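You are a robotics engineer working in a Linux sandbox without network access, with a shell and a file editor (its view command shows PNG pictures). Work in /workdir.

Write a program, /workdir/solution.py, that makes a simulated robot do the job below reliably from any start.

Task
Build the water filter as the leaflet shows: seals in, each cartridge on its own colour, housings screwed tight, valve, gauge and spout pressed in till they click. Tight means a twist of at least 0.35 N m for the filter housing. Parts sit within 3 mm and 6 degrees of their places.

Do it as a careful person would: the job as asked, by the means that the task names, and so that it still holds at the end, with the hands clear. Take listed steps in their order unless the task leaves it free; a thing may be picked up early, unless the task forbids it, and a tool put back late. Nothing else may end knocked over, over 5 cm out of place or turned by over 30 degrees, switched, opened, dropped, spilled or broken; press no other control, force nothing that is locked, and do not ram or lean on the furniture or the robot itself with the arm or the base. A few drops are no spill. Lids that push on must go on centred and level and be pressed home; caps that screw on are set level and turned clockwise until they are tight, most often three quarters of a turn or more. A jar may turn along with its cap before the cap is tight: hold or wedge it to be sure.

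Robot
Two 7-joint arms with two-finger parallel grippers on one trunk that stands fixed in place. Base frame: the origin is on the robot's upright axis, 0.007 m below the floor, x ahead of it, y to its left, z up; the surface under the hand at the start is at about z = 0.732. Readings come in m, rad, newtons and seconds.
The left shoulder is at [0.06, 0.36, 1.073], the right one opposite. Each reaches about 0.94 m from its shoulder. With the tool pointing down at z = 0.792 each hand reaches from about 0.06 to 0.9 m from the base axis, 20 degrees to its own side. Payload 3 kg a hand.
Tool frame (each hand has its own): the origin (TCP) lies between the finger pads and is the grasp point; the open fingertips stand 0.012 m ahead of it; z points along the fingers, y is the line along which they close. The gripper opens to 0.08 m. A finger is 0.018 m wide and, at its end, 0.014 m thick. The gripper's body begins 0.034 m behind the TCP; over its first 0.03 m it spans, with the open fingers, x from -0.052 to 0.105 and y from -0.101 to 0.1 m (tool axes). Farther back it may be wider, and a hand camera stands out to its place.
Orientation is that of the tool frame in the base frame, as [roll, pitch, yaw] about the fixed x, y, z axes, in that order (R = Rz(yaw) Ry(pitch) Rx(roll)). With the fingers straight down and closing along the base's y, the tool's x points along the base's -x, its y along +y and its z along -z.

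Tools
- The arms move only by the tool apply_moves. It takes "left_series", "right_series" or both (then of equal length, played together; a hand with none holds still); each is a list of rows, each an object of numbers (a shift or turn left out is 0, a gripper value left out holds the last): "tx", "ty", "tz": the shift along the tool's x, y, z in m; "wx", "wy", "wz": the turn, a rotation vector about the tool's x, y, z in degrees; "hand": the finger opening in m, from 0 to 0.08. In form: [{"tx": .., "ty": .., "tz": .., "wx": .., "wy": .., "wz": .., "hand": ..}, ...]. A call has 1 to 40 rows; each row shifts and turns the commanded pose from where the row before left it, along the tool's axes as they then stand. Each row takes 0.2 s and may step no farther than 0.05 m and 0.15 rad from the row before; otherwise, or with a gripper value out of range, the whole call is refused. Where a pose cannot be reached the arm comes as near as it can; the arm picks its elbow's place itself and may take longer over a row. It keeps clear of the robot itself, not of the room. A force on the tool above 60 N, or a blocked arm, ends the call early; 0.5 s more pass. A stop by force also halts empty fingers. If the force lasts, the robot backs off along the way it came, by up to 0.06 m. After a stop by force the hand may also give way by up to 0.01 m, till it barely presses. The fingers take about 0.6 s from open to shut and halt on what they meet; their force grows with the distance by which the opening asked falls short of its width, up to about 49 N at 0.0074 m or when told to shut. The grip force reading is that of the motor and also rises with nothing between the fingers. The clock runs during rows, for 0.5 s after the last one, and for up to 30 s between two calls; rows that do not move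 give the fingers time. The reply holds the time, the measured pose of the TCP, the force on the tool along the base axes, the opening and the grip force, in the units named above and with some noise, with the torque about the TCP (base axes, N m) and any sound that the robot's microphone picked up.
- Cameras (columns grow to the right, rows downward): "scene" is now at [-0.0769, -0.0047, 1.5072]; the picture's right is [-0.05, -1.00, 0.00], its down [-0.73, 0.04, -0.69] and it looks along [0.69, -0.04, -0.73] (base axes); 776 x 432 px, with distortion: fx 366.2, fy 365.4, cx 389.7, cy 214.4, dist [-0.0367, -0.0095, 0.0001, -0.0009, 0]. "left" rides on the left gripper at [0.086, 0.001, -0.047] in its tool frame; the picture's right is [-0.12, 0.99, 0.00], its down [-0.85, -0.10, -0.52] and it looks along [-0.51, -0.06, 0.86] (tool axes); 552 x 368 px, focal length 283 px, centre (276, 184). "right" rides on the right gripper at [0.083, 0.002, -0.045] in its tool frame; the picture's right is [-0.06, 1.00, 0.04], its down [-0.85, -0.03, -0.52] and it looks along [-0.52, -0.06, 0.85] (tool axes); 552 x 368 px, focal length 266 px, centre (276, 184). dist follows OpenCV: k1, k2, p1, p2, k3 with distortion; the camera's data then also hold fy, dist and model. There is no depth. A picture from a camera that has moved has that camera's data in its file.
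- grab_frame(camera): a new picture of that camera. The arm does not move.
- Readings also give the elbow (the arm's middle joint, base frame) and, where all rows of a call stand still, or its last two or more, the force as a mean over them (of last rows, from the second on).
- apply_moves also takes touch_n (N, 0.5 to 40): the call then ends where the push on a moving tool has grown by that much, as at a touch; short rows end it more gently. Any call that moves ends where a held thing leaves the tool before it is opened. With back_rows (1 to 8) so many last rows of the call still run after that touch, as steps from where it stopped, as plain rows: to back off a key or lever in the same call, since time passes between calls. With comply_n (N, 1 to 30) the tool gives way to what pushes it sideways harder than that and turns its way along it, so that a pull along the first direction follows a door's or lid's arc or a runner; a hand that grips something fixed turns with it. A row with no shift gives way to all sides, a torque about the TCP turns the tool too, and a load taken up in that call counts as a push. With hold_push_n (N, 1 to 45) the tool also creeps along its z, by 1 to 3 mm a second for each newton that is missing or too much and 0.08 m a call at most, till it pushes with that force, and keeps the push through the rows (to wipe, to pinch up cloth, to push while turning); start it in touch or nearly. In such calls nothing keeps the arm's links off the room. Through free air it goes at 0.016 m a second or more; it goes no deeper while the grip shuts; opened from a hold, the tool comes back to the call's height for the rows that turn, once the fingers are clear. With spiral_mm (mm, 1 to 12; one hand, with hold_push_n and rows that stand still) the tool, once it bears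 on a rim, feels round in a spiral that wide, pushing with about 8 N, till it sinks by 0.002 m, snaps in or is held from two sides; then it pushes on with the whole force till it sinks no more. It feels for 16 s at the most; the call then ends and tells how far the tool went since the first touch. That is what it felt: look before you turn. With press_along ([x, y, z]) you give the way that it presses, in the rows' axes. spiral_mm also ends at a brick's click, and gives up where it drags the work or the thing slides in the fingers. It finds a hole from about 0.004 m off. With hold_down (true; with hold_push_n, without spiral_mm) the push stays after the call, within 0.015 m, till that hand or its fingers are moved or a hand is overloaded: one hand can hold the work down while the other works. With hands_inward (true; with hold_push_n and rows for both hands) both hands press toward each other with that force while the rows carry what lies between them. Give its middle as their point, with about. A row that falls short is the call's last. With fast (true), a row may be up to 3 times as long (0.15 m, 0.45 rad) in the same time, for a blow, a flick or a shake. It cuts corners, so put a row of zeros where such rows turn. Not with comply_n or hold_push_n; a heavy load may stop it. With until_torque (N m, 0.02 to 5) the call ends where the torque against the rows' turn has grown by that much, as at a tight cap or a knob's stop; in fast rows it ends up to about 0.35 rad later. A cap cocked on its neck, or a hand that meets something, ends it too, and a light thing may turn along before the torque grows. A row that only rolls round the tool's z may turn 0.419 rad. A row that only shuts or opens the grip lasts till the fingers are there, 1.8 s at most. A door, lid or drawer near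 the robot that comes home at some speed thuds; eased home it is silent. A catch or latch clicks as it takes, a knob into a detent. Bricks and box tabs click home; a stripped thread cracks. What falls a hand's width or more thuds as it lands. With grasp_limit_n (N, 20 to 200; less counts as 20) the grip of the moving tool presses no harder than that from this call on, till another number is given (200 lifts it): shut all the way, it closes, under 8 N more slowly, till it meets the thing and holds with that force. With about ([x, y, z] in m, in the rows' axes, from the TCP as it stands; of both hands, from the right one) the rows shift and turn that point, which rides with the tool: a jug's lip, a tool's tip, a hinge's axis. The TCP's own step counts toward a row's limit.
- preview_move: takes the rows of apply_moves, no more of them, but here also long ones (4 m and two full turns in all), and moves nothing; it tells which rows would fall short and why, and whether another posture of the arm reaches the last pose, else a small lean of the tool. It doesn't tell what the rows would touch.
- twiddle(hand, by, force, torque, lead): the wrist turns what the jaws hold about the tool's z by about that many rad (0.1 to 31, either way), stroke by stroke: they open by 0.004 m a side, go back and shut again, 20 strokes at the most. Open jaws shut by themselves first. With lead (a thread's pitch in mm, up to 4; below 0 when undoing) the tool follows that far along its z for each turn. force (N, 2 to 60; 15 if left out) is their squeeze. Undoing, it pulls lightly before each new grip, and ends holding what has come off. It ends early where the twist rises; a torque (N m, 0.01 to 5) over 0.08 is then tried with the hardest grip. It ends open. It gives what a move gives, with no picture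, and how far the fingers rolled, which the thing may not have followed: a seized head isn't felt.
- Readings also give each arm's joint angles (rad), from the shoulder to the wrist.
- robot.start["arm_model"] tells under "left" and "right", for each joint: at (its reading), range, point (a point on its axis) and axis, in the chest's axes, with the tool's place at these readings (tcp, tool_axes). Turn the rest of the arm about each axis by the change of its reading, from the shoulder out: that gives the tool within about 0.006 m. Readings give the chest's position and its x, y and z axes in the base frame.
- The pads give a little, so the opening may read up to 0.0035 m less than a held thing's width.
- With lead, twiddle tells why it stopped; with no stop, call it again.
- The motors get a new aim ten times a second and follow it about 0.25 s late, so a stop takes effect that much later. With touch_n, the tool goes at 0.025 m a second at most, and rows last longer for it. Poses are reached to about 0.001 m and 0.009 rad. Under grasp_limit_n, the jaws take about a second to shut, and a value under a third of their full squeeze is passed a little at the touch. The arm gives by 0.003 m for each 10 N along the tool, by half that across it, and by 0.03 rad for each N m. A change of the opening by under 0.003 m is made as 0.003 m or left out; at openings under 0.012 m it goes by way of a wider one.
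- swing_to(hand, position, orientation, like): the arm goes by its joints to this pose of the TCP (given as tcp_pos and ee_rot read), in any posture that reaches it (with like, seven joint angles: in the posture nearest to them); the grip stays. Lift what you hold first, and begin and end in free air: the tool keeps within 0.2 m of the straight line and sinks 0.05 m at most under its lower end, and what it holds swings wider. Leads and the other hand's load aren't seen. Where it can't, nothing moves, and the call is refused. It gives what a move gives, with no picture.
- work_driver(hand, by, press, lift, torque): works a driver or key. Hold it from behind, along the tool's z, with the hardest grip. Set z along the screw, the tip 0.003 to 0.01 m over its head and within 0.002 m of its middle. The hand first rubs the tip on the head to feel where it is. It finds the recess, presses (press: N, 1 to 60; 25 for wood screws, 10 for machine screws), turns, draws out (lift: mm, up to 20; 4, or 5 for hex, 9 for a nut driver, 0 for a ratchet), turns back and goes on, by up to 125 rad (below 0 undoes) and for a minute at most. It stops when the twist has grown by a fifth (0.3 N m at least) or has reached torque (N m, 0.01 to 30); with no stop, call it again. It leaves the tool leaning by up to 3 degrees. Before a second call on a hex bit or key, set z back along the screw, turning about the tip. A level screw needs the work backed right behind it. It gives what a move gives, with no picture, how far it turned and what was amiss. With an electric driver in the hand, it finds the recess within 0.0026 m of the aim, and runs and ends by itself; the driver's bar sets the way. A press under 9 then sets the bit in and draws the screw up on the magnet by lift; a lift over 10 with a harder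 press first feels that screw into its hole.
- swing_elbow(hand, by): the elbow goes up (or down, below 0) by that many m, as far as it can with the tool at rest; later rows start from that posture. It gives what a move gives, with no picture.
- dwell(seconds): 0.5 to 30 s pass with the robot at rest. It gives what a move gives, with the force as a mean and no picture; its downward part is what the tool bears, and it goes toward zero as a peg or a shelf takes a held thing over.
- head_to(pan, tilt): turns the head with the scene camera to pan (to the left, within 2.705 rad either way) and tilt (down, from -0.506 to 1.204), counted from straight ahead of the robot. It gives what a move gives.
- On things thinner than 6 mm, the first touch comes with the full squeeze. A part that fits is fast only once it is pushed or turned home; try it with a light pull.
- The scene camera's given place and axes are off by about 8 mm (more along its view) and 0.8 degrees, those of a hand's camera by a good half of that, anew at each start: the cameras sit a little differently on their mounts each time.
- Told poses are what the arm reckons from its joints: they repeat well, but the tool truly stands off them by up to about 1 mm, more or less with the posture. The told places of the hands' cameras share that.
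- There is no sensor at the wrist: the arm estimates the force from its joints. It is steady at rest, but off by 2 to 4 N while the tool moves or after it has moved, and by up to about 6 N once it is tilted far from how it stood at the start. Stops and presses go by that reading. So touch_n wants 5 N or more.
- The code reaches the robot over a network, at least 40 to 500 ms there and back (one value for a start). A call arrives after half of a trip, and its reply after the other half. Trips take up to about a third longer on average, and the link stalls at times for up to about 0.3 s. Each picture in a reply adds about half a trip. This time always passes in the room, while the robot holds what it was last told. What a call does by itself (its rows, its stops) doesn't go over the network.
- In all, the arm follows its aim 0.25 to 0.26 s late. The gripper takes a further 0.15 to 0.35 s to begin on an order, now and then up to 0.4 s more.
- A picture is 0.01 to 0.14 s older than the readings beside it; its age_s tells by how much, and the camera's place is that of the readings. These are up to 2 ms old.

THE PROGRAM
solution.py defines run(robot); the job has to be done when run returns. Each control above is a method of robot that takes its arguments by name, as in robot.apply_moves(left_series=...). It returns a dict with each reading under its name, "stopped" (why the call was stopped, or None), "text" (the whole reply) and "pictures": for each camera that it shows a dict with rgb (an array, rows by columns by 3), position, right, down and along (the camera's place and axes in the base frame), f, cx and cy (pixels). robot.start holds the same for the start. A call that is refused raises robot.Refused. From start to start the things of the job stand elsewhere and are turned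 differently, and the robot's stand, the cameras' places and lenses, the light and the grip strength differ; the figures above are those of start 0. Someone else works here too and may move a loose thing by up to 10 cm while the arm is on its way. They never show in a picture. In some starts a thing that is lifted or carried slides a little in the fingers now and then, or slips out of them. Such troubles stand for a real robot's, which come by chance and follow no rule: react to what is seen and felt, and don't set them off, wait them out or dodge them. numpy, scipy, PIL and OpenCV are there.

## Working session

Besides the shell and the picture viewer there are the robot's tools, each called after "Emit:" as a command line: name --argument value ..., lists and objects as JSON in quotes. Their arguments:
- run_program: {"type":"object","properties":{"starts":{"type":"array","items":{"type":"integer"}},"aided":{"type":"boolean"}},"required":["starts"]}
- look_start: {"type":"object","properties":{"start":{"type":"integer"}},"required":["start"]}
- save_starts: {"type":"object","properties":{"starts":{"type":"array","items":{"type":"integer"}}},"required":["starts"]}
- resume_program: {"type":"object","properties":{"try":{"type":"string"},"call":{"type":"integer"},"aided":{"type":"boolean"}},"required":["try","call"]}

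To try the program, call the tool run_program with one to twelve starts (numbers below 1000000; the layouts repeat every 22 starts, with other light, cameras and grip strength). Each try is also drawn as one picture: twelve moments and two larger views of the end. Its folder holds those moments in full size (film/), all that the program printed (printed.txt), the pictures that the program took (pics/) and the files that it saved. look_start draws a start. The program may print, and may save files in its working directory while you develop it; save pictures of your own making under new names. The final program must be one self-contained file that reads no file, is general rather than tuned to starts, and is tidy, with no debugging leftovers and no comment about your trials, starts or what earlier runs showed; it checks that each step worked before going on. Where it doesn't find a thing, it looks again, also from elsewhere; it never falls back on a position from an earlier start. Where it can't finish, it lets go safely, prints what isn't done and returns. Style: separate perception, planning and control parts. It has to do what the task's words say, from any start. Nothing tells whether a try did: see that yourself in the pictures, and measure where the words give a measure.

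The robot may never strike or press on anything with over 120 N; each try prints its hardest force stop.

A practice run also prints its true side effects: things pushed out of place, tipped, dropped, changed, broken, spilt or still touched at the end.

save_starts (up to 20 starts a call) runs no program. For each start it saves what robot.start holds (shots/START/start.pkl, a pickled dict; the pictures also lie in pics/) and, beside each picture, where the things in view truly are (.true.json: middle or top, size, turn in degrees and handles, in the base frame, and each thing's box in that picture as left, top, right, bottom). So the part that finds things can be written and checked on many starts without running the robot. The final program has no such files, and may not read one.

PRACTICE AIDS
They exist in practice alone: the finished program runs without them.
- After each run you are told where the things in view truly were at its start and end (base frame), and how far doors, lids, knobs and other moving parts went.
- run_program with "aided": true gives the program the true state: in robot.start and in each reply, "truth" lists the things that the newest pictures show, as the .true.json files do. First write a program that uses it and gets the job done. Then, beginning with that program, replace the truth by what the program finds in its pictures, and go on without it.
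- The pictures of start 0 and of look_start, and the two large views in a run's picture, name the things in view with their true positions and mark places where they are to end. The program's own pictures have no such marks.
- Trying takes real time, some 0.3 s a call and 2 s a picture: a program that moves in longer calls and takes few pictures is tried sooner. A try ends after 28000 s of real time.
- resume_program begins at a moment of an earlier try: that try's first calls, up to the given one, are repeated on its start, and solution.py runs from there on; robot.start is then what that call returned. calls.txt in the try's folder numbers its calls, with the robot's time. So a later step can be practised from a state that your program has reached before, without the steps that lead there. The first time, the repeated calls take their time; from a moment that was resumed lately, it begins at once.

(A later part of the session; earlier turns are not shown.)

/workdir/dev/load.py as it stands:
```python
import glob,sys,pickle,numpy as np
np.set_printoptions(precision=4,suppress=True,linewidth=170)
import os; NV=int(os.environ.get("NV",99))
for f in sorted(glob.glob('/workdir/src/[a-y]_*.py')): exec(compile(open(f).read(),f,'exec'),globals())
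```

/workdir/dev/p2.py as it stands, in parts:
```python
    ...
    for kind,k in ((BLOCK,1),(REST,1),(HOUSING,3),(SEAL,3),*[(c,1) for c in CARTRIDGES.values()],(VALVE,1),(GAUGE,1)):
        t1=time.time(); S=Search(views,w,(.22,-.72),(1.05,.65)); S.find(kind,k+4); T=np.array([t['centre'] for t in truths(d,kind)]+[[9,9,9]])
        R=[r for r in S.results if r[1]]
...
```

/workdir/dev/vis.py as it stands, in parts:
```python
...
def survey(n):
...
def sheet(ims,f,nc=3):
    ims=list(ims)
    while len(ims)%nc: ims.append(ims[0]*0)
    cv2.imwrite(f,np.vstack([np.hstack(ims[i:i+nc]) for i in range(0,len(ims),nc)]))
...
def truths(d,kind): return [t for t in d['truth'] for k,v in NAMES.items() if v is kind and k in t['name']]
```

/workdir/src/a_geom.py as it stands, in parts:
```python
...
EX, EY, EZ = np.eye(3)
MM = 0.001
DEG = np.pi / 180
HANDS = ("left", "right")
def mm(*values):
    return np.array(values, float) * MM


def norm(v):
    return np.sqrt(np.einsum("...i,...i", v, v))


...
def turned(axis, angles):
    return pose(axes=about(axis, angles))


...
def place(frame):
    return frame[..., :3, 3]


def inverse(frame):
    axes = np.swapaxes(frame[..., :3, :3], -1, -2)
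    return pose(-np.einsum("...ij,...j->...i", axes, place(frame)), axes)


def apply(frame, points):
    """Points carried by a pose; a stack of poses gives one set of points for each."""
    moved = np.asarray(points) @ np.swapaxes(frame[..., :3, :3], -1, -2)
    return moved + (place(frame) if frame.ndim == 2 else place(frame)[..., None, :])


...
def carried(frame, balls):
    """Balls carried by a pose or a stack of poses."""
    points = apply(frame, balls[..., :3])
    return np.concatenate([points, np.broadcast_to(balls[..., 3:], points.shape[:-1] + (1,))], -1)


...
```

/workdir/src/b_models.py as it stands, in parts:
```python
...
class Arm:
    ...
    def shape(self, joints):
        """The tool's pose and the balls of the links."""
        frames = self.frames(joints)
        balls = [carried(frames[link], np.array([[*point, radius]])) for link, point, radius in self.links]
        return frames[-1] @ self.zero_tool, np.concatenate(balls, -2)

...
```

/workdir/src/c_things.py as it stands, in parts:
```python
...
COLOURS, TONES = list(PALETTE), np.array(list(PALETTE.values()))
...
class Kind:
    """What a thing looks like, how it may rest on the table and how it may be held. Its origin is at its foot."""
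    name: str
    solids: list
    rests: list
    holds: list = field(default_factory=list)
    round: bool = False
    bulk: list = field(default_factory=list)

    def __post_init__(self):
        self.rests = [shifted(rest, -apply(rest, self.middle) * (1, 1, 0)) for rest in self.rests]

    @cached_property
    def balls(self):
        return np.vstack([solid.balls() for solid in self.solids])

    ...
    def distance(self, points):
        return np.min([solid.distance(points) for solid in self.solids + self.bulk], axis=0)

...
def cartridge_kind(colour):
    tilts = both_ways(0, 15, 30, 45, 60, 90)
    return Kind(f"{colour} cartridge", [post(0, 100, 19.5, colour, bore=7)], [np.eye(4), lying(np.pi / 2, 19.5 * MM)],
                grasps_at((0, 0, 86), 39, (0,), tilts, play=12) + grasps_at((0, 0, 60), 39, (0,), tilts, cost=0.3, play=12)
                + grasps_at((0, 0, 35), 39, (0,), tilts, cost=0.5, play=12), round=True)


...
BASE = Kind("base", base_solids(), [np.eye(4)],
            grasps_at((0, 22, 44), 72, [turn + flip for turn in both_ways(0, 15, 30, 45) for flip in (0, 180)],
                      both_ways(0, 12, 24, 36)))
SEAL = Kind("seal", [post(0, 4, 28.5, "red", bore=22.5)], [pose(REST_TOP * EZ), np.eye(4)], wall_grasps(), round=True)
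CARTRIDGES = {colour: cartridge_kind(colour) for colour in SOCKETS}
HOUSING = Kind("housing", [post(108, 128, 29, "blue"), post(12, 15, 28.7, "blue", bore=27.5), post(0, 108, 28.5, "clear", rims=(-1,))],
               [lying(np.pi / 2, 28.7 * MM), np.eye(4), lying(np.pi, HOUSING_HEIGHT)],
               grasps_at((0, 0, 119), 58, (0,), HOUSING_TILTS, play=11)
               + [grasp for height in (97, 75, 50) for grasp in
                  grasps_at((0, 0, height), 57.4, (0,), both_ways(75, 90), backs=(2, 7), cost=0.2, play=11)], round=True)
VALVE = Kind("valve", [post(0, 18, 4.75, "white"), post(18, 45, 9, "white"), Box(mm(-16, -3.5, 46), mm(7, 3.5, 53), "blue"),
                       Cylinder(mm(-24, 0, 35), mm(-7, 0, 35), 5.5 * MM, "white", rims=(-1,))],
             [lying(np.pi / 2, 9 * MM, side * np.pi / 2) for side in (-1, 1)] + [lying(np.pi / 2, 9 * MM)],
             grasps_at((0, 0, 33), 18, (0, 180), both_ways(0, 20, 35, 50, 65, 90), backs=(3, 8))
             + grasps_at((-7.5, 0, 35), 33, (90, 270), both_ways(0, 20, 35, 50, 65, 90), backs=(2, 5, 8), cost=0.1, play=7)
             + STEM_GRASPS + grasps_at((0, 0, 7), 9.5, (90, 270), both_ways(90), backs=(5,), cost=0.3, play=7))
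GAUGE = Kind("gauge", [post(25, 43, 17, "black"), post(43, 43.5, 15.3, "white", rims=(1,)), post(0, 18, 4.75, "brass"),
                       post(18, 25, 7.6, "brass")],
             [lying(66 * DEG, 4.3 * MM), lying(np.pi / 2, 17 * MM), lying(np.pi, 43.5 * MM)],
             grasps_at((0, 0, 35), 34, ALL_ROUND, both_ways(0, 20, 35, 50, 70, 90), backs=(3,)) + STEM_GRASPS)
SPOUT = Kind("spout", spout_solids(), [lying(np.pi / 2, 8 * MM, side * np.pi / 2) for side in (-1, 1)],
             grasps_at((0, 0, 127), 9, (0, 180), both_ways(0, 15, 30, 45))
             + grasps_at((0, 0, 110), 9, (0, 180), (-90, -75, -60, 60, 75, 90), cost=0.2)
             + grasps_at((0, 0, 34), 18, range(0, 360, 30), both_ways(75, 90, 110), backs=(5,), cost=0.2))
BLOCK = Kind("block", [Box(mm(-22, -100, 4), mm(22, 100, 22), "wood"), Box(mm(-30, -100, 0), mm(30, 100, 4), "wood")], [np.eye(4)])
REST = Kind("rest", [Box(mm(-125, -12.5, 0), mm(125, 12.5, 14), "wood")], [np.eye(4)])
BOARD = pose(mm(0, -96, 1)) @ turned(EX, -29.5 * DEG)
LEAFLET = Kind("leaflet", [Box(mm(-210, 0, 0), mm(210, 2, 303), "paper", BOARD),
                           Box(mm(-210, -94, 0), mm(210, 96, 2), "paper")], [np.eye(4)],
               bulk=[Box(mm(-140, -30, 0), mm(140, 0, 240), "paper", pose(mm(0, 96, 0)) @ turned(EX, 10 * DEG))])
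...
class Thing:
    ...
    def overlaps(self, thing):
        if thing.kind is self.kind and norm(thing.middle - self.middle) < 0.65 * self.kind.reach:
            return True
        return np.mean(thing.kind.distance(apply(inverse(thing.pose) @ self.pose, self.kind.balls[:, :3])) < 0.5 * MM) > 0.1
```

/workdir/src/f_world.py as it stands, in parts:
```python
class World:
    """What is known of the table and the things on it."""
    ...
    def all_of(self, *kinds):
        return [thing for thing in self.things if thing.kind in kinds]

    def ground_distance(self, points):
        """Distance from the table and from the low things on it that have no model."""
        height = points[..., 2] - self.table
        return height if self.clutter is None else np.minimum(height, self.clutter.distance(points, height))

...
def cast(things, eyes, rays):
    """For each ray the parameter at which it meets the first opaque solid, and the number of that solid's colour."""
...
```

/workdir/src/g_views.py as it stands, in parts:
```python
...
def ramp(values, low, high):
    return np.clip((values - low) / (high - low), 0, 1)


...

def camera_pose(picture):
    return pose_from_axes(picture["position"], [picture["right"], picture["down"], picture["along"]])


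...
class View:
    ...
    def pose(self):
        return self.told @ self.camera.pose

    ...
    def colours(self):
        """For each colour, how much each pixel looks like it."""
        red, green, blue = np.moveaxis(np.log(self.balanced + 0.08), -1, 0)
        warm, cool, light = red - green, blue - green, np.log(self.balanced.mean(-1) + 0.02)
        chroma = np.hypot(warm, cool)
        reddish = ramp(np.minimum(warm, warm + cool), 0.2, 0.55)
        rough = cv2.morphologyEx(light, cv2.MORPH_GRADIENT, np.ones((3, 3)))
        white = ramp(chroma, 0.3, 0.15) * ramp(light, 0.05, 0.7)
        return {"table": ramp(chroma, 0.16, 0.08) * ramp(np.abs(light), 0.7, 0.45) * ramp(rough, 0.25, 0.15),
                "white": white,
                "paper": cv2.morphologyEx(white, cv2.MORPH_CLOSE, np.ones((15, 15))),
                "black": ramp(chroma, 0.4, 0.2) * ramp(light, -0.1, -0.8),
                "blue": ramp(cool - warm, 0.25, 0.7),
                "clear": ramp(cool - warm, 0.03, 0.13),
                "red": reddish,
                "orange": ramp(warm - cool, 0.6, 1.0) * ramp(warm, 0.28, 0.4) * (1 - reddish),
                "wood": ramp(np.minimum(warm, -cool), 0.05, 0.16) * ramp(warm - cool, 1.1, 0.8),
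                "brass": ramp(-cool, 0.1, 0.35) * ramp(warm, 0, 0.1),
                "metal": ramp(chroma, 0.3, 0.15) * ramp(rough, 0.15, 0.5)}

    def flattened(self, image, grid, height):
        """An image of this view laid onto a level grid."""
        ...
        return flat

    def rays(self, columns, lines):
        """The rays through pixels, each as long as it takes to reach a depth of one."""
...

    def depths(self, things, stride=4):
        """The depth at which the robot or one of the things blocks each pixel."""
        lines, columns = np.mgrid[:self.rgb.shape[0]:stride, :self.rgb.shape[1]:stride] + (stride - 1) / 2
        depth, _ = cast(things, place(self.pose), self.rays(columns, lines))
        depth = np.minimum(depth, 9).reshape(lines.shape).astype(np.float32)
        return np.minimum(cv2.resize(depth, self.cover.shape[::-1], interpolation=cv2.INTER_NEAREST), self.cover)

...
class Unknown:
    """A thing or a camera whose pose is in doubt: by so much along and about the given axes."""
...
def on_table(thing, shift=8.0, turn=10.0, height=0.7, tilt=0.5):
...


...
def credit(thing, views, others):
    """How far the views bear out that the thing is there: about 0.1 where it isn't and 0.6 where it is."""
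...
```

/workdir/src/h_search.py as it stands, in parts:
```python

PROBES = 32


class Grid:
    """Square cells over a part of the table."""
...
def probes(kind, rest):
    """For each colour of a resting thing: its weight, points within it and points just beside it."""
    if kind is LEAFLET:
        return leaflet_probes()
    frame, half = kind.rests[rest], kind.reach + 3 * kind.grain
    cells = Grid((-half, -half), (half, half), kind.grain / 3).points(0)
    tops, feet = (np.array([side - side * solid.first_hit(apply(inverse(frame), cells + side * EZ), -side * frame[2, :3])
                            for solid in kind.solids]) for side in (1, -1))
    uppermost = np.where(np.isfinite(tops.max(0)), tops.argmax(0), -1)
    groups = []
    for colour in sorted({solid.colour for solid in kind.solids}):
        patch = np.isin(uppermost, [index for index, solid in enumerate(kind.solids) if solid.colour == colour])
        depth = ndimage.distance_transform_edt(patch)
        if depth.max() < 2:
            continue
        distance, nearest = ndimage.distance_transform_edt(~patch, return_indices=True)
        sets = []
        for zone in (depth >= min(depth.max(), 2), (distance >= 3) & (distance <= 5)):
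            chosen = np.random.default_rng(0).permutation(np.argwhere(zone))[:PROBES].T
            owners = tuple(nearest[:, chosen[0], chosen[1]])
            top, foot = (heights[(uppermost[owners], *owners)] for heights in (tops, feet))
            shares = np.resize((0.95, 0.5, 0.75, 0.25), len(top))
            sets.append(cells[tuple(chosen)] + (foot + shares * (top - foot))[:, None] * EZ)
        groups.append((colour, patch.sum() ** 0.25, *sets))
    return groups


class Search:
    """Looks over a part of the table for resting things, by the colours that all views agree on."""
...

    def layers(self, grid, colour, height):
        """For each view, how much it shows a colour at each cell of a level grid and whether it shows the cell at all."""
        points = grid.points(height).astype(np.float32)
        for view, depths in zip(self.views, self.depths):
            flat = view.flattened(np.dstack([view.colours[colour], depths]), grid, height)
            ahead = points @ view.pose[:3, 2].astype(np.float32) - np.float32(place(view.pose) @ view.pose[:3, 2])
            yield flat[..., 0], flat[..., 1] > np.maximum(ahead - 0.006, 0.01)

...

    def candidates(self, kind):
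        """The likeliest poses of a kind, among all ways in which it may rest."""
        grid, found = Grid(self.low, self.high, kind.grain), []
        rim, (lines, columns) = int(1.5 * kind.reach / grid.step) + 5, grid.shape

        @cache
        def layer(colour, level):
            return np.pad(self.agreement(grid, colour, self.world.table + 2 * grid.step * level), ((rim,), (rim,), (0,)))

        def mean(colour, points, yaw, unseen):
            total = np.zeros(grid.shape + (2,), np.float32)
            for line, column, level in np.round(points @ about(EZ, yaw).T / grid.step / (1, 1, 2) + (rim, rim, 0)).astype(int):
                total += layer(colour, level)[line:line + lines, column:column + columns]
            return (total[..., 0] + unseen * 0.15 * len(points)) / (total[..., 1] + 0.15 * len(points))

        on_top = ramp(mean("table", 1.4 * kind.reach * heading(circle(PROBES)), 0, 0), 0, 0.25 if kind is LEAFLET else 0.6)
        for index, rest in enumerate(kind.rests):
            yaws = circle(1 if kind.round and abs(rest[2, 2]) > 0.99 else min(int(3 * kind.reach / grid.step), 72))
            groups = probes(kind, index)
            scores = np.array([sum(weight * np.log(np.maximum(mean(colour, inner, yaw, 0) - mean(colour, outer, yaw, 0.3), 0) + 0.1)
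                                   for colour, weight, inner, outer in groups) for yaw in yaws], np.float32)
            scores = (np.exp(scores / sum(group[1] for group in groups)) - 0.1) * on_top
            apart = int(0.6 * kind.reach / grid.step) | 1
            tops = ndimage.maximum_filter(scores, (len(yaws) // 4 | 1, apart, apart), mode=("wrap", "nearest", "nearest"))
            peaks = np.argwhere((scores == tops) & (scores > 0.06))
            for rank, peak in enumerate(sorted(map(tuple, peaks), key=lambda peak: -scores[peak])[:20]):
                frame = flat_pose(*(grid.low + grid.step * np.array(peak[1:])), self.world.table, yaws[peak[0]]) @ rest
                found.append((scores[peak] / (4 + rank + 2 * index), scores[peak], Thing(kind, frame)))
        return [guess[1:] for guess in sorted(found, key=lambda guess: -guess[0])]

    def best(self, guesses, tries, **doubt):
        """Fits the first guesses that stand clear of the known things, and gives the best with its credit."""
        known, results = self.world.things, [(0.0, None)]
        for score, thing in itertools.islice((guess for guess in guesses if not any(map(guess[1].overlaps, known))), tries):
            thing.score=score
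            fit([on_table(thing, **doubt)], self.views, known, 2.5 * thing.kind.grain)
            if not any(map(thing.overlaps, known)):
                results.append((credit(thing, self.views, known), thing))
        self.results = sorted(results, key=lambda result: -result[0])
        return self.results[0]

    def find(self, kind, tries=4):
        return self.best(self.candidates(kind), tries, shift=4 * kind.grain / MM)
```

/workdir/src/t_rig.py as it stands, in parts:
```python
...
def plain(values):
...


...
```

View /workdir/dev/a.png

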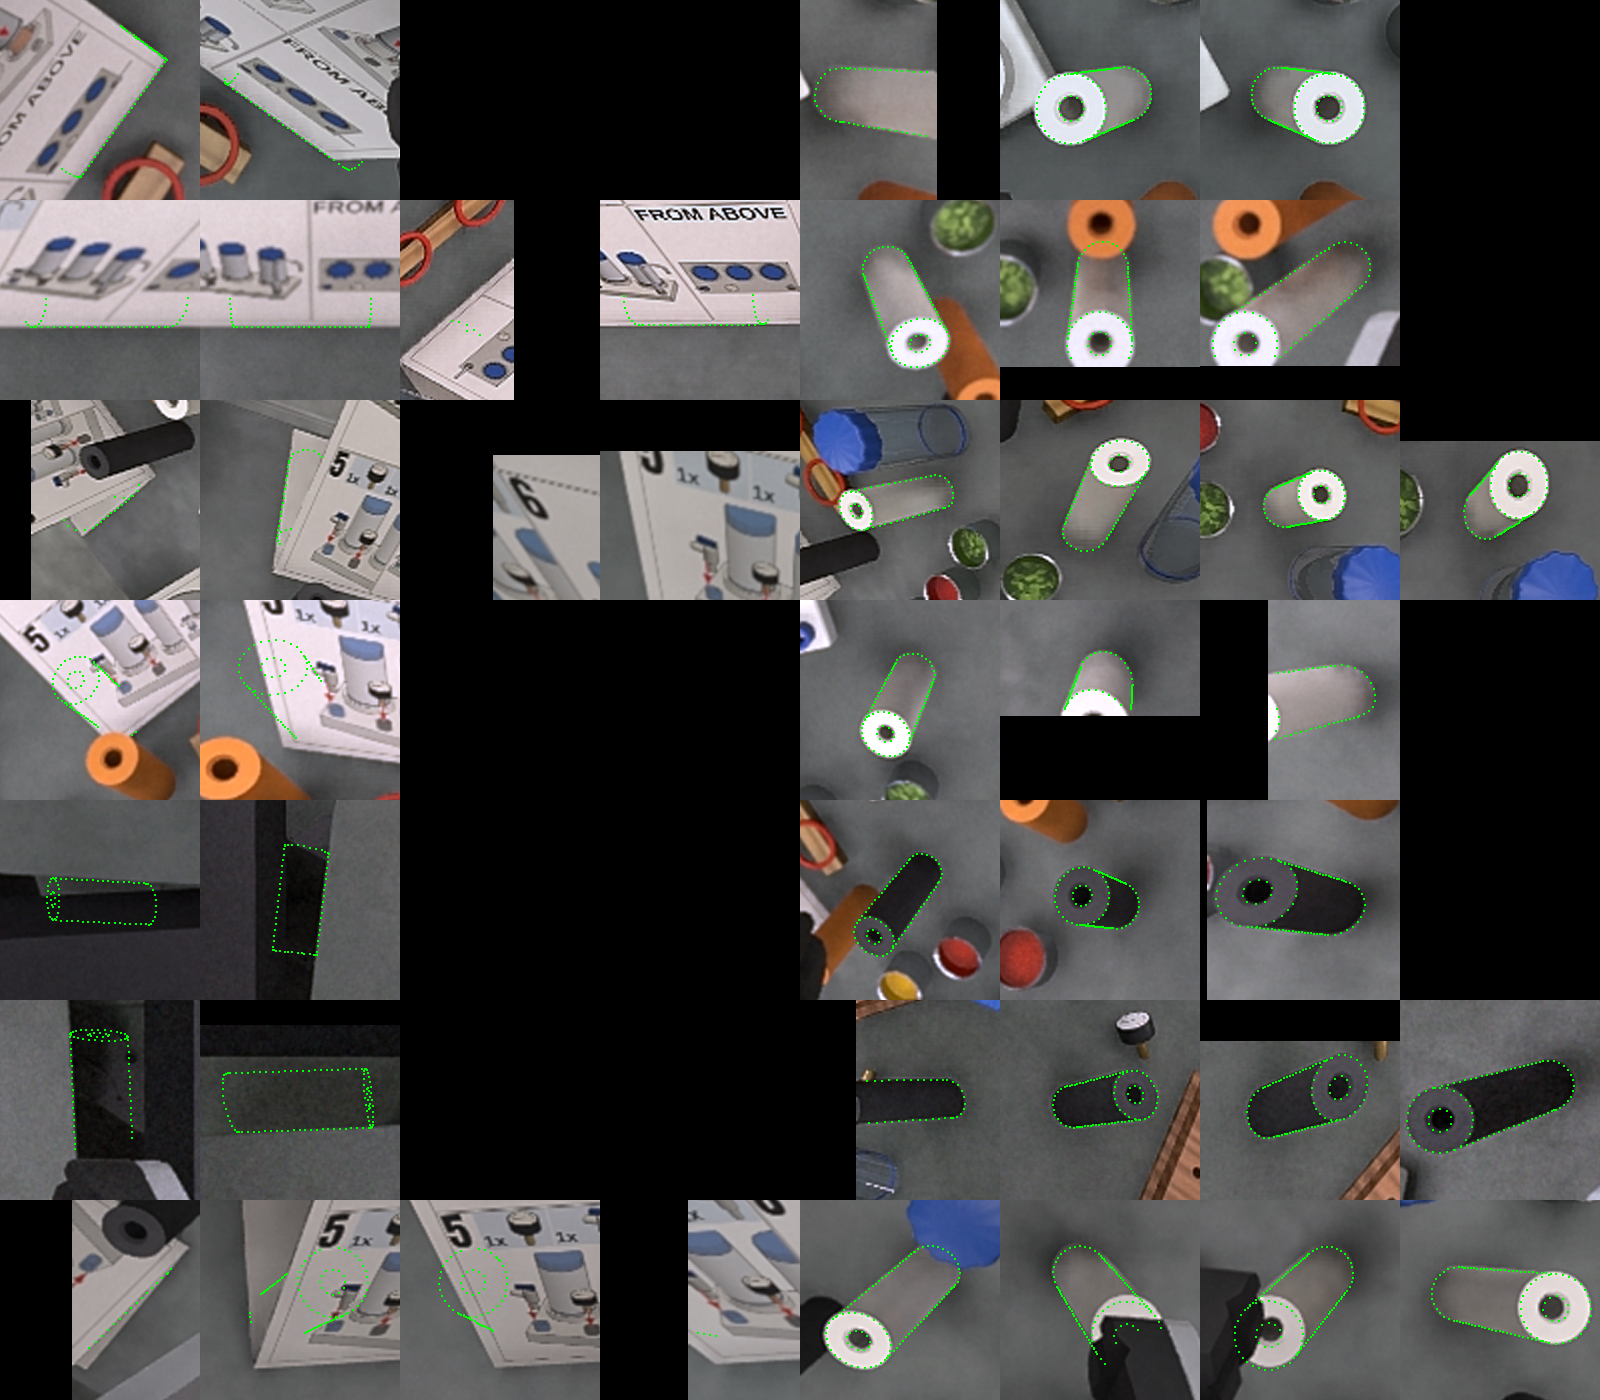

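```bash
cd /workdir && python - <<'E'
p='/workdir/src/c_things.py'; s=open(p).read()
s=s.replace('''        return np.mean(thing.kind.distance(apply(inverse(thing.pose) @ self.pose, self.kind.balls[:, :3])) < 0.5 * MM) > 0.1''',
'''        balls = carried(inverse(thing.pose) @ self.pose, self.kind.balls)
        return np.mean(thing.kind.distance(balls[:, :3]) < np.maximum(balls[:, 3] - 8 * MM, 0.5 * MM)) > 0.12''')
open(p,'w').write(s)
p='/workdir/src/g_views.py'; s=open(p).read()
s=s.replace('''        """The depth at which the robot or one of the things blocks each pixel."""''','''        """The depth up to which each pixel may show something new: none before a thing that is white itself."""''')
s=s.replace('''        depth, _ = cast(things, place(self.pose), self.rays(columns, lines))
        depth = np.minimum(depth, 9).reshape(lines.shape).astype(np.float32)
''','''        depth, colours = cast(things, place(self.pose), self.rays(columns, lines))
        depth = (np.minimum(depth, 9) * (TONES[colours].min(1) < 1.5)).reshape(lines.shape).astype(np.float32)
''')
open(p,'w').write(s)
p='/workdir/src/h_search.py'; s=open(p).read()
s=s.replace("(4 + rank + 2 * index)","(3 + rank + 4 * index)")
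s=s.replace("0, 0.25 if kind is LEAFLET else 0.6)","*((0, 0.25) if kind is LEAFLET else (0.2, 0.65)))")
open(p,'w').write(s)
E
cd dev; sed -i 's/S.find(kind,k+4)/S.find(kind,k+6)/' p2.py
export OMP_NUM_THREADS=1; python p2.py $(seq 0 10) > o1.txt & python p2.py $(seq 11 21) > o2.txt; wait; cat o1.txt o2.txt > o.txt; for k in white black orange valve gauge leaf; do grep $k o.txt | sed 's/ c / /; s/  */ /g' | cut -c1-35 > k_$k.txt; done; paste k_white.txt k_black.txt k_orange.txt; paste k_valve.txt k_gauge.txt; rm k_*.txt
```

```text
0 white 0.26/0.46: 4 0.41/0.16:362 	0 black 0.20/0.79: 4 0.29/0.31:446 	0 orange 0.46/0.77: 4 0.34/0.13: 46
1 white 0.21/0.41: 2 0.24/0.10:234 	1 black 0.21/0.62: 2 0.27/0.16: 45 	1 orange 0.42/0.70: 3 0.36/0.10: 37
2 white 0.15/0.54: 1 0.34/0.15:278 	2 black 0.43/0.31:685 0.33/0.30:648	2 orange 0.38/0.73: 1 0.42/0.08: 31
3 white 0.25/0.57: 2 0.27/0.08:389 	3 black 0.20/0.73: 1 0.33/0.21:350 	3 orange 0.32/0.72: 1 0.29/0.10: 40
4 white 0.18/0.36: 3 0.26/0.09:514 	4 black 0.23/0.73: 3 0.16/0.16:638 	4 orange 0.47/0.74: 3 0.30/0.14: 41
5 white 0.38/0.17:340 0.25/0.13:351	5 black 0.21/0.60: 7 0.37/0.29:363 	5 orange 0.42/0.41: 8 0.28/0.09: 38
6 white 0.28/0.68:274 0.26/0.55: 1 	6 black 0.25/0.75: 1 0.42/0.23:328 	6 orange 0.50/0.75: 1 0.28/0.10: 44
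7 white 0.22/0.40: 5 0.14/0.13:230 	7 black 0.29/0.62: 5 0.27/0.13:364 	7 orange 0.35/0.70: 5 0.23/0.09: 46
8 white 0.34/0.67: 1 0.26/0.13:663 	8 black 0.23/0.23: 15 0.30/0.19:792	8 orange 0.25/0.73: 1 0.28/0.15: 41
9 white 0.28/0.57: 1 0.36/0.11:445 	9 black 0.23/0.68: 1 0.26/0.18: 44 	9 orange 0.40/0.79: 1 0.31/0.18: 43
10 white 0.22/0.56: 2 0.14/0.09:281	10 black 0.23/0.75: 1 0.22/0.18:619	10 orange 0.40/0.71: 1 0.28/0.11: 4
11 white 0.27/0.64: 1 0.39/0.16:570	11 black 0.34/0.30:502 0.37/0.30:50	11 orange 0.43/0.82: 1 0.33/0.16: 4
12 white 0.24/0.20: 3 0.22/0.09:418	12 black 0.33/0.29:591 0.35/0.27:58	12 orange 0.40/0.49: 4 0.27/0.10: 4
13 white 0.40/0.26:729 0.16/0.26: 6	13 black 0.27/0.75: 6 0.13/0.18:702	13 orange 0.41/0.70: 5 0.33/0.12: 4
14 white 0.10/0.20: 5 0.21/0.10:356	14 black 0.33/0.58: 6 0.32/0.13:343	14 orange 0.38/0.57: 4 0.29/0.13: 4
15 white 0.20/0.54: 2 0.12/0.12:289	15 black 0.18/0.68: 2 0.16/0.19:639	15 orange 0.23/0.71: 2 0.15/0.08:10
16 white 0.30/0.50: 4 0.23/0.15:347	16 black 0.24/0.74: 4 0.18/0.16:603	16 orange 0.54/0.77: 4 0.28/0.07: 4
17 white 0.12/0.53: 2 0.23/0.33:126	17 black 0.28/0.82: 1 0.33/0.19: 44	17 orange 0.41/0.79: 1 0.31/0.22: 4
18 white 0.20/0.42: 1 0.35/0.07:332	18 black 0.24/0.57: 1 0.22/0.12: 34	18 orange 0.36/0.72: 1 t1.1
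19 white 0.27/0.58: 2 0.25/0.10:204	19 black 0.16/0.60: 3 0.21/0.15:664	19 orange 0.41/0.74: 3 0.29/0.10: 4
20 white 0.28/0.31:216 0.26/0.22:26	20 black 0.27/0.74: 1 0.30/0.14: 43	20 orange 0.43/0.71: 2 0.26/0.10: 4
21 white 0.26/0.41: 3 0.18/0.15:361	21 black 0.32/0.79: 3 0.22/0.16:158	21 orange 0.42/0.74: 3 0.30/0.10: 4
0 valve 0.58/0.55: 3 0.38/0.31: 11 	0 gauge 0.33/0.50: 3 0.37/0.23: 7 0
1 valve 0.40/0.31: 4 0.33/0.28: 10 	1 gauge 0.13/0.30: 4 0.16/0.14:854 
2 valve 0.46/0.50: 2 0.39/0.31: 14 	2 gauge 0.19/0.49: 2 0.14/0.06:370 
3 valve 0.52/0.53: 2 0.30/0.34: 13 	3 gauge 0.22/0.47: 2 0.18/0.21: 7 0
4 valve 0.36/0.47: 4 0.23/0.29: 15 	4 gauge 0.20/0.23: 4 0.18/0.08: 5 0
5 valve 0.49/0.53: 8 0.46/0.30: 14 	5 gauge 0.23/0.29: 8 0.18/0.11: 12 
6 valve 0.62/0.54: 1 0.40/0.32: 11 	6 gauge 0.33/0.56: 2 0.17/0.20: 7 0
7 valve 0.51/0.42: 4 0.38/0.29: 11 	7 gauge 0.13/0.30: 4 0.09/0.08:787 
8 valve 0.60/0.64: 3 0.41/0.35: 12 	8 gauge 0.14/0.41: 2 0.18/0.21: 6 0
9 valve 0.57/0.69: 3 0.44/0.36: 12 	9 gauge 0.31/0.53: 2 0.13/0.19: 6 0
10 valve 0.52/0.52: 3 0.44/0.32: 13	10 gauge 0.33/0.31: 3 0.14/0.15:777
11 valve 0.63/0.65: 1 0.56/0.37: 17	11 gauge 0.36/0.49: 2 0.21/0.21: 7 
12 valve 0.37/0.26: 5 0.33/0.17: 12	12 gauge 0.23/0.29: 6 0.21/0.17: 9 
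13 valve 0.45/0.41: 5 0.36/0.29: 8 	13 gauge 0.26/0.50: 5 0.28/0.13: 8 
14 valve 0.44/0.37: 5 0.26/0.27: 10	14 gauge 0.25/0.42: 8 0.20/0.23: 2 
15 valve 0.51/0.53: 3 0.42/0.34: 13	15 gauge 0.21/0.47: 3 0.17/0.10:539
16 valve 0.51/0.45: 3 0.42/0.28: 12	16 gauge 0.31/0.56: 4 0.33/0.26: 4 
17 valve 0.39/0.49: 2 0.36/0.16: 14	17 gauge 0.17/0.48: 2 0.15/0.11:468
18 valve 0.58/0.61: 2 0.49/0.33: 13	18 gauge 0.29/0.51: 3 0.22/0.27: 5 
19 valve 0.61/0.52: 4 0.45/0.38: 11	19 gauge 0.33/0.56: 2 0.24/0.21: 6 
20 valve 0.55/0.54: 2 0.48/0.36: 12	20 gauge 0.17/0.36: 2 0.23/0.22: 6 
21 valve 0.39/0.40: 2 0.29/0.28: 11	21 gauge 0.26/0.47: 4 0.28/0.22: 3 
```

```bash
cd /workdir && python - <<'E'
p='/workdir/src/g_views.py'; s=open(p).read()
s=s.replace('''        white = ramp(chroma, 0.3, 0.15) * ramp(light, 0.05, 0.7)
''','''        light = light - backdrop(light, (chroma < 0.08) & (rough < 0.12))
        white = ramp(chroma, 0.3, 0.15) * ramp(light, 0.03, 0.55)
''').replace("ramp(light, -0.1, -0.8)","ramp(light, -0.08, -0.7)")
s=s.replace("ramp(np.abs(light), 0.7, 0.45)","ramp(np.abs(light + 0.1), 0.5, 0.35)")
s=s.replace('''def camera_pose(''','''def backdrop(light, plain):
    """The table's brightness across a picture, followed smoothly from its usual value over the plain pixels."""
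    values, level = light[::6, ::6], 0.0
    for tolerance, blur in ((0.4, 40), (0.25, 20), (0.15, 10)):
        weight = (plain[::6, ::6] * np.exp(-((values - level) / tolerance) ** 2)).astype(np.float32)
        level = level + ndimage.gaussian_filter(weight * (values - level), blur) / (ndimage.gaussian_filter(weight, blur) + 0.04)
    return cv2.resize(level, light.shape[::-1])


def camera_pose(''')
open(p,'w').write(s)
p='/workdir/src/h_search.py'; s=open(p).read()
s=s.replace("(3 + rank + 4 * index)","(3 + rank + 2 * index)")
s=s.replace("def candidates(self, kind):","def candidates(self, kind, rests=None):").replace('''        for index, rest in enumerate(kind.rests):
''','''        for index, rest in enumerate(kind.rests[:rests]):
''').replace("self.best(self.candidates(kind),","self.best(self.candidates(kind, kind.usual),")
open(p,'w').write(s)
p='/workdir/src/c_things.py'; s=open(p).read()
s=s.replace("    bulk: list","    usual: int = 2\n    bulk: list").replace("cost=0.5, play=12), round=True)","cost=0.5, play=12), round=True, usual=1)")
open(p,'w').write(s)
E
cd dev; sed -i 's/S.find(kind,k+6)/S.find(kind,k+4)/' p2.py
export OMP_NUM_THREADS=1; python p2.py $(seq 0 10) > o1.txt & python p2.py $(seq 11 21) > o2.txt; wait; cat o1.txt o2.txt > o.txt; for k in white black orange valve gauge leaf; do grep $k o.txt | sed 's/ c / /; s/  */ /g' | cut -c1-35 > k_$k.txt; done; paste k_white.txt k_black.txt k_gauge.txt; grep leaf o.txt | cut -c1-54 | paste - -; rm k_*.txt
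```

```text
0 white 0.26/0.43: 4 0.14/0.07:171 	0 black 0.26/0.85: 4 0.15/0.06:734 	0 gauge 0.39/0.52: 3 0.39/0.23: 7 0
1 white 0.21/0.36: 2 0.16/0.12:217 	1 black 0.22/0.69: 2 0.20/0.15:261 	1 gauge 0.14/0.32: 4 0.15/0.22: 4 0
2 white 0.16/0.42: 1 0.16/0.09:251 	2 black 0.26/0.12: 14 0.12/0.10:514	2 gauge 0.22/0.50: 2 0.16/0.18:476 
3 white 0.26/0.58: 2 0.12/0.11:555 	3 black 0.19/0.75: 1 0.19/0.13:339 	3 gauge 0.27/0.53: 2 0.18/0.22: 7 0
4 white 0.20/0.40: 3 0.10/0.05:534 	4 black 0.23/0.74: 3 0.18/0.16:638 	4 gauge 0.25/0.22: 4 0.22/0.07: 5 0
5 white 0.22/0.17: 7 0.15/0.05:236 	5 black 0.22/0.61: 7 0.22/0.16:188 	5 gauge 0.24/0.29: 8 0.18/0.10: 12 
6 white 0.27/0.57: 1 0.13/0.09:574 	6 black 0.27/0.76: 1 0.17/0.13:398 	6 gauge 0.35/0.56: 2 0.18/0.20: 7 0
7 white 0.23/0.43: 5 0.11/0.13:233 	7 black 0.28/0.65: 5 0.12/0.12:351 	7 gauge 0.14/0.30: 4 0.15/0.08:643 
8 white 0.33/0.52: 1 0.16/0.11:476 	8 black 0.25/0.83: 2 0.22/0.07:743 	8 gauge 0.15/0.34: 5 0.16/0.11: 8 0
9 white 0.33/0.55: 1 0.10/0.16:449 	9 black 0.23/0.75: 1 0.16/0.14:153 	9 gauge 0.32/0.53: 2 0.15/0.05:607 
10 white 0.24/0.53: 2 0.16/0.09:281	10 black 0.23/0.76: 1 0.23/0.18:619	10 gauge 0.35/0.35: 3 0.20/0.17:777
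11 white 0.28/0.67: 1 0.21/0.15:441	11 black 0.17/0.20: 12 0.17/0.17:68	11 gauge 0.40/0.54: 2 0.22/0.22: 7 
12 white 0.25/0.20: 3 0.10/0.07:320	12 black 0.20/0.46: 6 0.31/0.10:597	12 gauge 0.24/0.29: 6 0.21/0.17: 9 
13 white 0.17/0.26: 6 0.22/0.09:747	13 black 0.31/0.80: 6 0.16/0.24:644	13 gauge 0.29/0.52: 5 0.29/0.13: 8 
14 white 0.11/0.21: 5 0.12/0.04:343	14 black 0.33/0.59: 6 0.21/0.16:726	14 gauge 0.27/0.43: 8 0.20/0.23: 2 
15 white 0.20/0.52: 2 0.13/0.12:289	15 black 0.17/0.73: 2 0.11/0.18:485	15 gauge 0.22/0.47: 3 0.13/0.07: 18
16 white 0.32/0.45: 4 0.08/0.04:371	16 black 0.26/0.75: 4 0.14/0.10:448	16 gauge 0.32/0.56: 4 0.33/0.27: 4 
17 white 0.14/0.21: 15 0.09/0.14: 9	17 black 0.29/0.85: 1 0.16/0.16:273	17 gauge 0.18/0.49: 2 0.14/0.07: 19
18 white 0.21/0.39: 1 0.09/0.05:323	18 black 0.26/0.64: 1 0.17/0.06:669	18 gauge 0.30/0.52: 3 0.23/0.27: 5 
19 white 0.30/0.60: 2 0.32/0.14:209	19 black 0.22/0.69: 3 0.22/0.15:664	19 gauge 0.36/0.56: 2 0.24/0.21: 6 
20 white 0.19/0.45: 2 0.19/0.10:266	20 black 0.31/0.78: 1 0.12/0.14:536	20 gauge 0.20/0.40: 3 0.23/0.23: 6 
21 white 0.26/0.37: 3 0.11/0.08:259	21 black 0.33/0.80: 3 0.20/0.16:158	21 gauge 0.30/0.52: 4 0.29/0.25: 3 
0 leaf    0.73/0.80:  1 0.36/0.63:475 0.27/0.45:475 0.	1 leaf    0.76/0.80:999 0.34/0.59:999 0.19/0.41:999 0.
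2 leaf    0.74/0.79:  2 0.32/0.76:551 0.43/0.28:475 0.	3 leaf    0.69/0.83:  1 0.39/0.87:550 0.34/0.43:789 0.
4 leaf    0.67/0.70:  2 0.32/0.62:499 0.20/0.36:311 0.	5 leaf    0.72/0.74:  2 0.33/0.60:568 0.24/0.73:630 0.
6 leaf    0.77/0.86:  1 0.44/0.69:593 0.32/0.40:829 0.	7 leaf    0.61/0.71:  4 0.37/0.57:  3 0.28/0.40:628 0.
8 leaf    0.65/0.69:  1 0.35/0.39:629 0.31/0.34:121 0.	9 leaf    0.75/0.79:  2 0.31/0.45:  2 0.37/0.25:700 0.
10 leaf    0.69/0.81:999 0.36/0.72:999 0.39/0.14:999 0	11 leaf    0.71/0.83:  2 0.35/0.85:549 0.32/0.24:775 0
12 leaf    0.70/0.61:  4 0.38/0.68:579 0.37/0.20:463 0	13 leaf    0.29/0.41:  4 0.22/0.21:781 0.22/0.18:257 0
14 leaf    0.67/0.63:  2 0.31/0.63:582 0.21/0.46:806 0	15 leaf    0.74/0.84:  2 0.33/0.74:562 0.43/0.39:472 0
16 leaf    0.66/0.74:  2 0.32/0.53:551 0.24/0.33:477 0	17 leaf    0.71/0.88:  3 0.28/0.35:883 0.26/0.32:468 0
18 leaf    0.72/0.75:  1 0.35/0.62:507 0.26/0.48:999 0	19 leaf    0.77/0.73:  2 0.27/0.88:245 0.38/0.60:  2 0
20 leaf    0.75/0.67:  6 0.27/0.36:113 0.29/0.20:589 0	21 leaf    0.74/0.80:  4 0.37/0.83:495 0.36/0.46:717 0
```

```bash
cd /workdir && python - <<'E'
p='/workdir/src/h_search.py'; s=open(p).read()
s=s.replace("(0.95, 0.5, 0.75, 0.25)","(0.95, 0.5, 0.95, 0.25)")
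a=s.index("    def best(self")
s=s[:a]+'''    def best(self, guesses, tries=5, **doubt):
        """Fits the first guesses that stand clear of the known things, and gives the best with its credit."""
        known, best = self.world.things, (0.0, 0.0, None)
        for score, thing in itertools.islice((guess for guess in guesses if not any(map(guess[1].overlaps, known))), tries):
            reach = min(0.2 * thing.kind.reach, 0.025)
            for share in (1, 0.5):
                fit([on_table(thing, 1.5 * reach / MM, **doubt)], self.views, known, share * reach)
            if not any(map(thing.overlaps, known)):
                trust = credit(thing, self.views, known)
                best = max(best, (trust * np.sqrt(score), trust, thing), key=lambda result: result[0])
            if best[1] > CERTAIN:
                break
        return best[1:]

    def find(self, kind, tries=5, **doubt):
        """The best supported thing of a kind that is not known yet, with its credit."""
        result = self.best(self.candidates(kind, range(min(kind.usual, len(kind.rests)))), tries, **doubt)
        if result[0] < LIKELY and len(kind.rests) > kind.usual:
            trust, thing = self.best(self.candidates(kind, range(kind.usual, len(kind.rests))), tries, **doubt)
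            result = max(result, (0.6 * trust, thing), key=lambda found: found[0])
        return result

    def clutter(self):
        """Where something stands that has no model."""
        grid = Grid(self.low, self.high, 5 * MM)
        shares = []
        for colour in ("table", "paper"):
            values, seen = map(np.array, zip(*self.layers(grid, colour, self.world.table + 0.03, alone=True)))
            shares.append(((values * seen).sum(0) + 0.2 * (colour == "table")) / (seen.sum(0) + 0.2))
        taken, points = shares[0] < 0.55, grid.points(self.world.table + 0.015)
        for thing in self.world.things:
            taken &= thing.kind.distance(apply(inverse(thing.pose), points)) > 0.014
        taken = ndimage.binary_opening(ndimage.binary_closing(taken, iterations=2), iterations=3)
        wide = ndimage.binary_opening(taken, iterations=13)
        tall = ndimage.binary_opening(taken & (shares[1] > 0.3), iterations=7)
        return Clutter(grid, {0.04: taken & ~wide, 0.14: tall})


class Clutter:
    """Upright blocks of given heights over cells of a grid."""

    def __init__(self, grid, blocks):
        self.grid = grid
        self.gaps = {height: ndimage.distance_transform_edt(~cells) * grid.step - 8 * MM
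                     for height, cells in blocks.items() if cells.any()}

    def distance(self, points, height):
        cells = self.grid.cells(points)
        return np.min([np.maximum(gaps[cells], height - top) for top, gaps in self.gaps.items()] + [height], axis=0)
'''
s=s.replace("PROBES = 32","PROBES = 32\nDOUBTFUL, LIKELY, CERTAIN = 0.14, 0.25, 0.5")
s=s.replace("def candidates(self, kind, rests=None):","def candidates(self, kind, rests):").replace('''        for index, rest in enumerate(kind.rests[:rests]):
''','''        for index in rests:
            rest = kind.rests[index]
''').replace("among all ways in which it may rest","among the given ways in which it may rest")
s=s.replace("def layers(self, grid, colour, height):","def layers(self, grid, colour, height, alone=False):").replace("flat[..., 1] > np.maximum(ahead - 0.006, 0.01)","flat[..., 1] > np.maximum(ahead - 0.006, 8 if alone else 0.01)")
open(p,'w').write(s)
p='/workdir/src/f_world.py'; s=open(p).read()
s=s.replace("np.minimum(height, self.clutter.distance(points, height))","self.clutter.distance(points, height)")
open(p,'w').write(s)
p='/workdir/src/c_things.py'; s=open(p).read()
s=s.replace('''REST = Kind(''','''SPOUT_IN_BLOCK = pose(mm(0, 70, 4)) @ turned(EY, 3 * DEG)
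REST = Kind(''')
open(p,'w').write(s)
E
cd dev; cat > p4.py <<'E'
from vis import *
ims=[]
for n in map(int,sys.argv[2:]):
    d,cams,views=survey(n); w=World(.727); t0=time.time()
    lo,hi=(.22,-.95),(1.2,.95)
    s,base=Search(views,w,lo,hi).find(BASE,2,height=12)
    for r in (15,5): fit([on_table(base,15,8,12,.2)]+[Unknown(cams[h],3,.3) for h in HANDS],views,[],r*MM)
    w.table=base.pose[2,3]; w.things.append(base); out=[]
    for kind in (LEAFLET,BLOCK,SEAL,SEAL,SEAL,REST,HOUSING,HOUSING,HOUSING,*CARTRIDGES.values(),VALVE,GAUGE,SPOUT,LEAFLET,LEAFLET):
        S=Search(views,w,*((lo,hi) if kind is LEAFLET else ((.25,-.72),(1.05,.65))))
        if kind is SPOUT: s,t=S.best([(1,Thing(SPOUT,w.all_of(BLOCK)[0].pose@turned(EZ,a)@SPOUT_IN_BLOCK)) for a in (0,np.pi)],tilt=3)
        else: s,t=S.find(kind)
        T=np.array([t['centre'] for t in truths(d,kind)]+[[9,9,9]])
        if t is None: continue
        out.append('%s %.2f:%.0f'%(kind.name[:2],s,min(999,1e3*norm(T-t.middle).min())))
        if kind is not LEAFLET or s>.28: w.things.append(t)
    print(n,' '.join(out).replace('0.','.'),'t%.0f'%(time.time()-t0))
    w.clutter=Search(views,w,lo,hi).clutter(); g=w.clutter.grid
    acc=sum(v.flattened(np.dstack([v.balanced,v.cover*0+1])*(v.cover>1)[...,None],g,w.table+.03) for v in views); im=np.clip(acc[...,2::-1]/(acc[...,3:]+1e-3)*90,0,255).astype(np.uint8)
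    im=cv2.resize(im,None,fx=1.4,fy=1.4)
    for (h,gp) in w.clutter.gaps.items():
        m=cv2.resize(gp,im.shape[1::-1])<0; im[m&~ndimage.binary_erosion(m)]=(0,255,255) if h<.1 else (0,0,255)
    for t in w.all_of(LEAFLET):
        c=(apply(t.pose,mm((-210,-96,0),(210,-96,0),(210,96,0),(0,50,0),(-210,96,0)))[:,:2]-g.low)/g.step*1.4; cv2.polylines(im,[c[:,::-1].astype(np.int32)],True,(0,255,0))
    ims.append(im[::-1,::-1])
sheet(ims,sys.argv[1],3)
E
export OMP_NUM_THREADS=1; python p4.py a.png 0 1 2 3 4 5 6 10 11 12 14 15 > o1.txt & python p4.py b.png 7 8 9 13 16 19 20 17 18 21 > o2.txt; wait; cat o1.txt o2.txt
```

```text
0 le .79:3 bl .60:7 se .75:4 se .70:4 se .75:4 re .76:4 ho .34:5 ho .32:5 ho .24:4 wh .43:4 bl .85:4 or .77:4 va .58:3 ga .52:3 sp .23:7 le .71:469 le .12:716 t16
1 le .80:999 bl .54:4 se .73:3 se .76:2 se .71:2 re .65:3 ho .32:2 ho .32:5 ho .27:5 wh .36:2 bl .68:3 or .70:3 va .30:4 ga .32:4 sp .23:4 le .66:999 le .09:999 t18
2 le .81:1 bl .55:3 se .79:1 se .78:0 se .78:1 re .65:1 ho .33:3 ho .30:3 ho .23:3 wh .42:1 bl .67:1 or .81:1 va .51:1 ga .51:2 sp .25:4 le .76:550 le .29:999 t18
3 le .82:3 bl .63:3 se .68:1 se .66:1 se .64:1 re .65:2 ho .28:5 ho .32:4 ho .25:2 wh .58:2 bl .77:1 or .73:1 va .57:1 ga .54:2 sp .27:4 le .88:551 le .14:958 t18
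4 le .71:4 bl .58:2 se .74:3 se .75:3 se .73:3 re .64:3 ho .27:4 ho .27:3 ho .25:3 wh .40:3 bl .74:3 or .74:3 va .57:4 ga .22:4 sp .26:5 le .69:497 le .36:904 t19
5 le .77:7 bl .46:4 se .69:7 se .72:6 se .66:6 re .64:6 ho .32:6 ho .24:7 ho .22:5 wh .20:6 bl .81:6 or .71:5 va .56:7 ga .42:7 sp .25:4 le .63:564 le .07:668 t21
6 le .86:1 bl .66:5 se .75:1 se .78:1 se .76:2 re .64:2 ho .39:1 ho .37:2 ho .44:1 wh .57:1 bl .76:1 or .75:1 va .58:1 ga .56:2 sp .19:5 le .69:583 le .38:999 t17
10 le .81:999 bl .67:3 se .74:1 se .77:1 se .56:2 re .32:58 ho .32:5 ho .25:3 ho .21:2 wh .53:1 bl .76:1 or .71:1 va .54:2 ga .35:3 sp .28:5 le .79:999 le .06:999 t20
11 le .84:1 bl .67:5 se .79:1 se .82:2 se .74:2 re .54:13 ho .40:4 ho .43:2 ho .37:4 wh .66:1 bl .18:684 or .82:1 va .67:1 ga .52:2 sp .23:5 le .86:549 le .33:568 t19
12 le .68:5 bl .58:2 se .68:2 se .55:2 se .55:2 re .58:1 ho .32:6 ho .30:3 ho .28:3 wh .27:2 bl .73:2 or .62:2 va .48:4 ga .54:4 sp .18:3 le .79:574 le .06:460 t19
14 le .62:6 bl .47:8 se .44:7 se .48:8 se .40:6 re .41:7 ho .31:3 ho .31:6 ho .25:7 wh .22:7 bl .61:7 or .50:6 va .36:7 ga .40:10 sp .29:9 le .64:572 le .08:800 t20
15 le .87:4 bl .57:2 se .80:2 se .73:2 se .68:2 re .65:1 ho .29:3 ho .26:4 ho .26:3 wh .52:2 bl .74:2 or .71:2 va .57:3 ga .47:3 sp .31:4 le .74:560 le .25:596 t17
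7 le .71:3 bl .49:7 se .79:5 se .78:5 se .57:6 re .62:6 ho .27:4 ho .22:5 ho .17:6 wh .43:5 bl .64:5 or .71:5 va .42:4 ga .30:4 sp .30:9 le .56:6 le .10:264 t21
8 le .73:2 bl .60:3 se .78:1 se .75:1 se .71:1 re .69:1 ho .43:2 ho .39:3 ho .27:2 wh .67:1 bl .83:2 or .73:1 va .66:2 ga .43:2 sp .31:4 le .34:215 le .35:999 t18
9 le .79:3 bl .62:4 se .78:1 se .75:2 se .75:1 re .65:2 ho .29:3 ho .26:2 ho .26:2 wh .55:1 bl .76:1 or .79:1 va .70:3 ga .53:2 sp .21:6 le .46:2 le .16:299 t18
13 le .41:6 bl .55:6 se .65:5 se .51:5 se .54:5 re .55:14 ho .31:2 ho .28:6 ho .16:7 wh .26:6 bl .81:6 or .71:5 va .43:5 ga .52:5 sp .21:6 le .29:472 le .18:819 t21
16 le .69:4 bl .48:8 se .79:6 se .70:5 se .87:6 re .67:6 ho .35:5 ho .33:5 ho .32:5 wh .45:5 bl .74:6 or .77:5 va .35:5 ga .56:6 sp .29:9 le .51:552 le .06:781 t18
19 le .74:1 bl .58:4 se .72:3 se .73:3 se .68:3 re .69:4 ho .33:2 ho .28:3 ho .27:5 wh .60:2 bl .70:3 or .76:3 va .53:4 ga .56:2 sp .21:5 le .64:2 le .88:243 t17
20 le .67:5 bl .52:4 se .71:1 se .72:1 se .67:1 re .57:28 ho .37:3 ho .36:2 ho .30:2 wh .46:2 bl .75:2 or .72:2 va .55:2 ga .38:3 sp .29:6 le .20:580 le .20:580 t17
17 le .88:2 bl .55:999 se .81:1 se .80:1 se .81:1 re .58:2 ho .33:2 ho .29:4 ho .28:3 wh .52:2 bl .84:1 or .78:1 va .48:2 ga .49:2 sp .24:5 le .23:469 le .23:469 t19
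18 le .80:1 bl .68:4 se .72:1 se .79:1 se .75:1 re .65:2 ho .30:4 ho .31:2 ho .32:3 wh .39:1 bl .65:1 or .73:1 va .61:2 ga .54:3 sp .21:5 le .70:506 le .49:999 t17
21 le .81:2 bl .59:6 se .59:2 se .63:3 se .67:2 re .62:3 ho .29:4 ho .26:3 ho .21:3 wh .38:3 bl .80:4 or .74:3 va .44:2 ga .54:3 sp .25:6 le .83:487 le .24:519 t18
```

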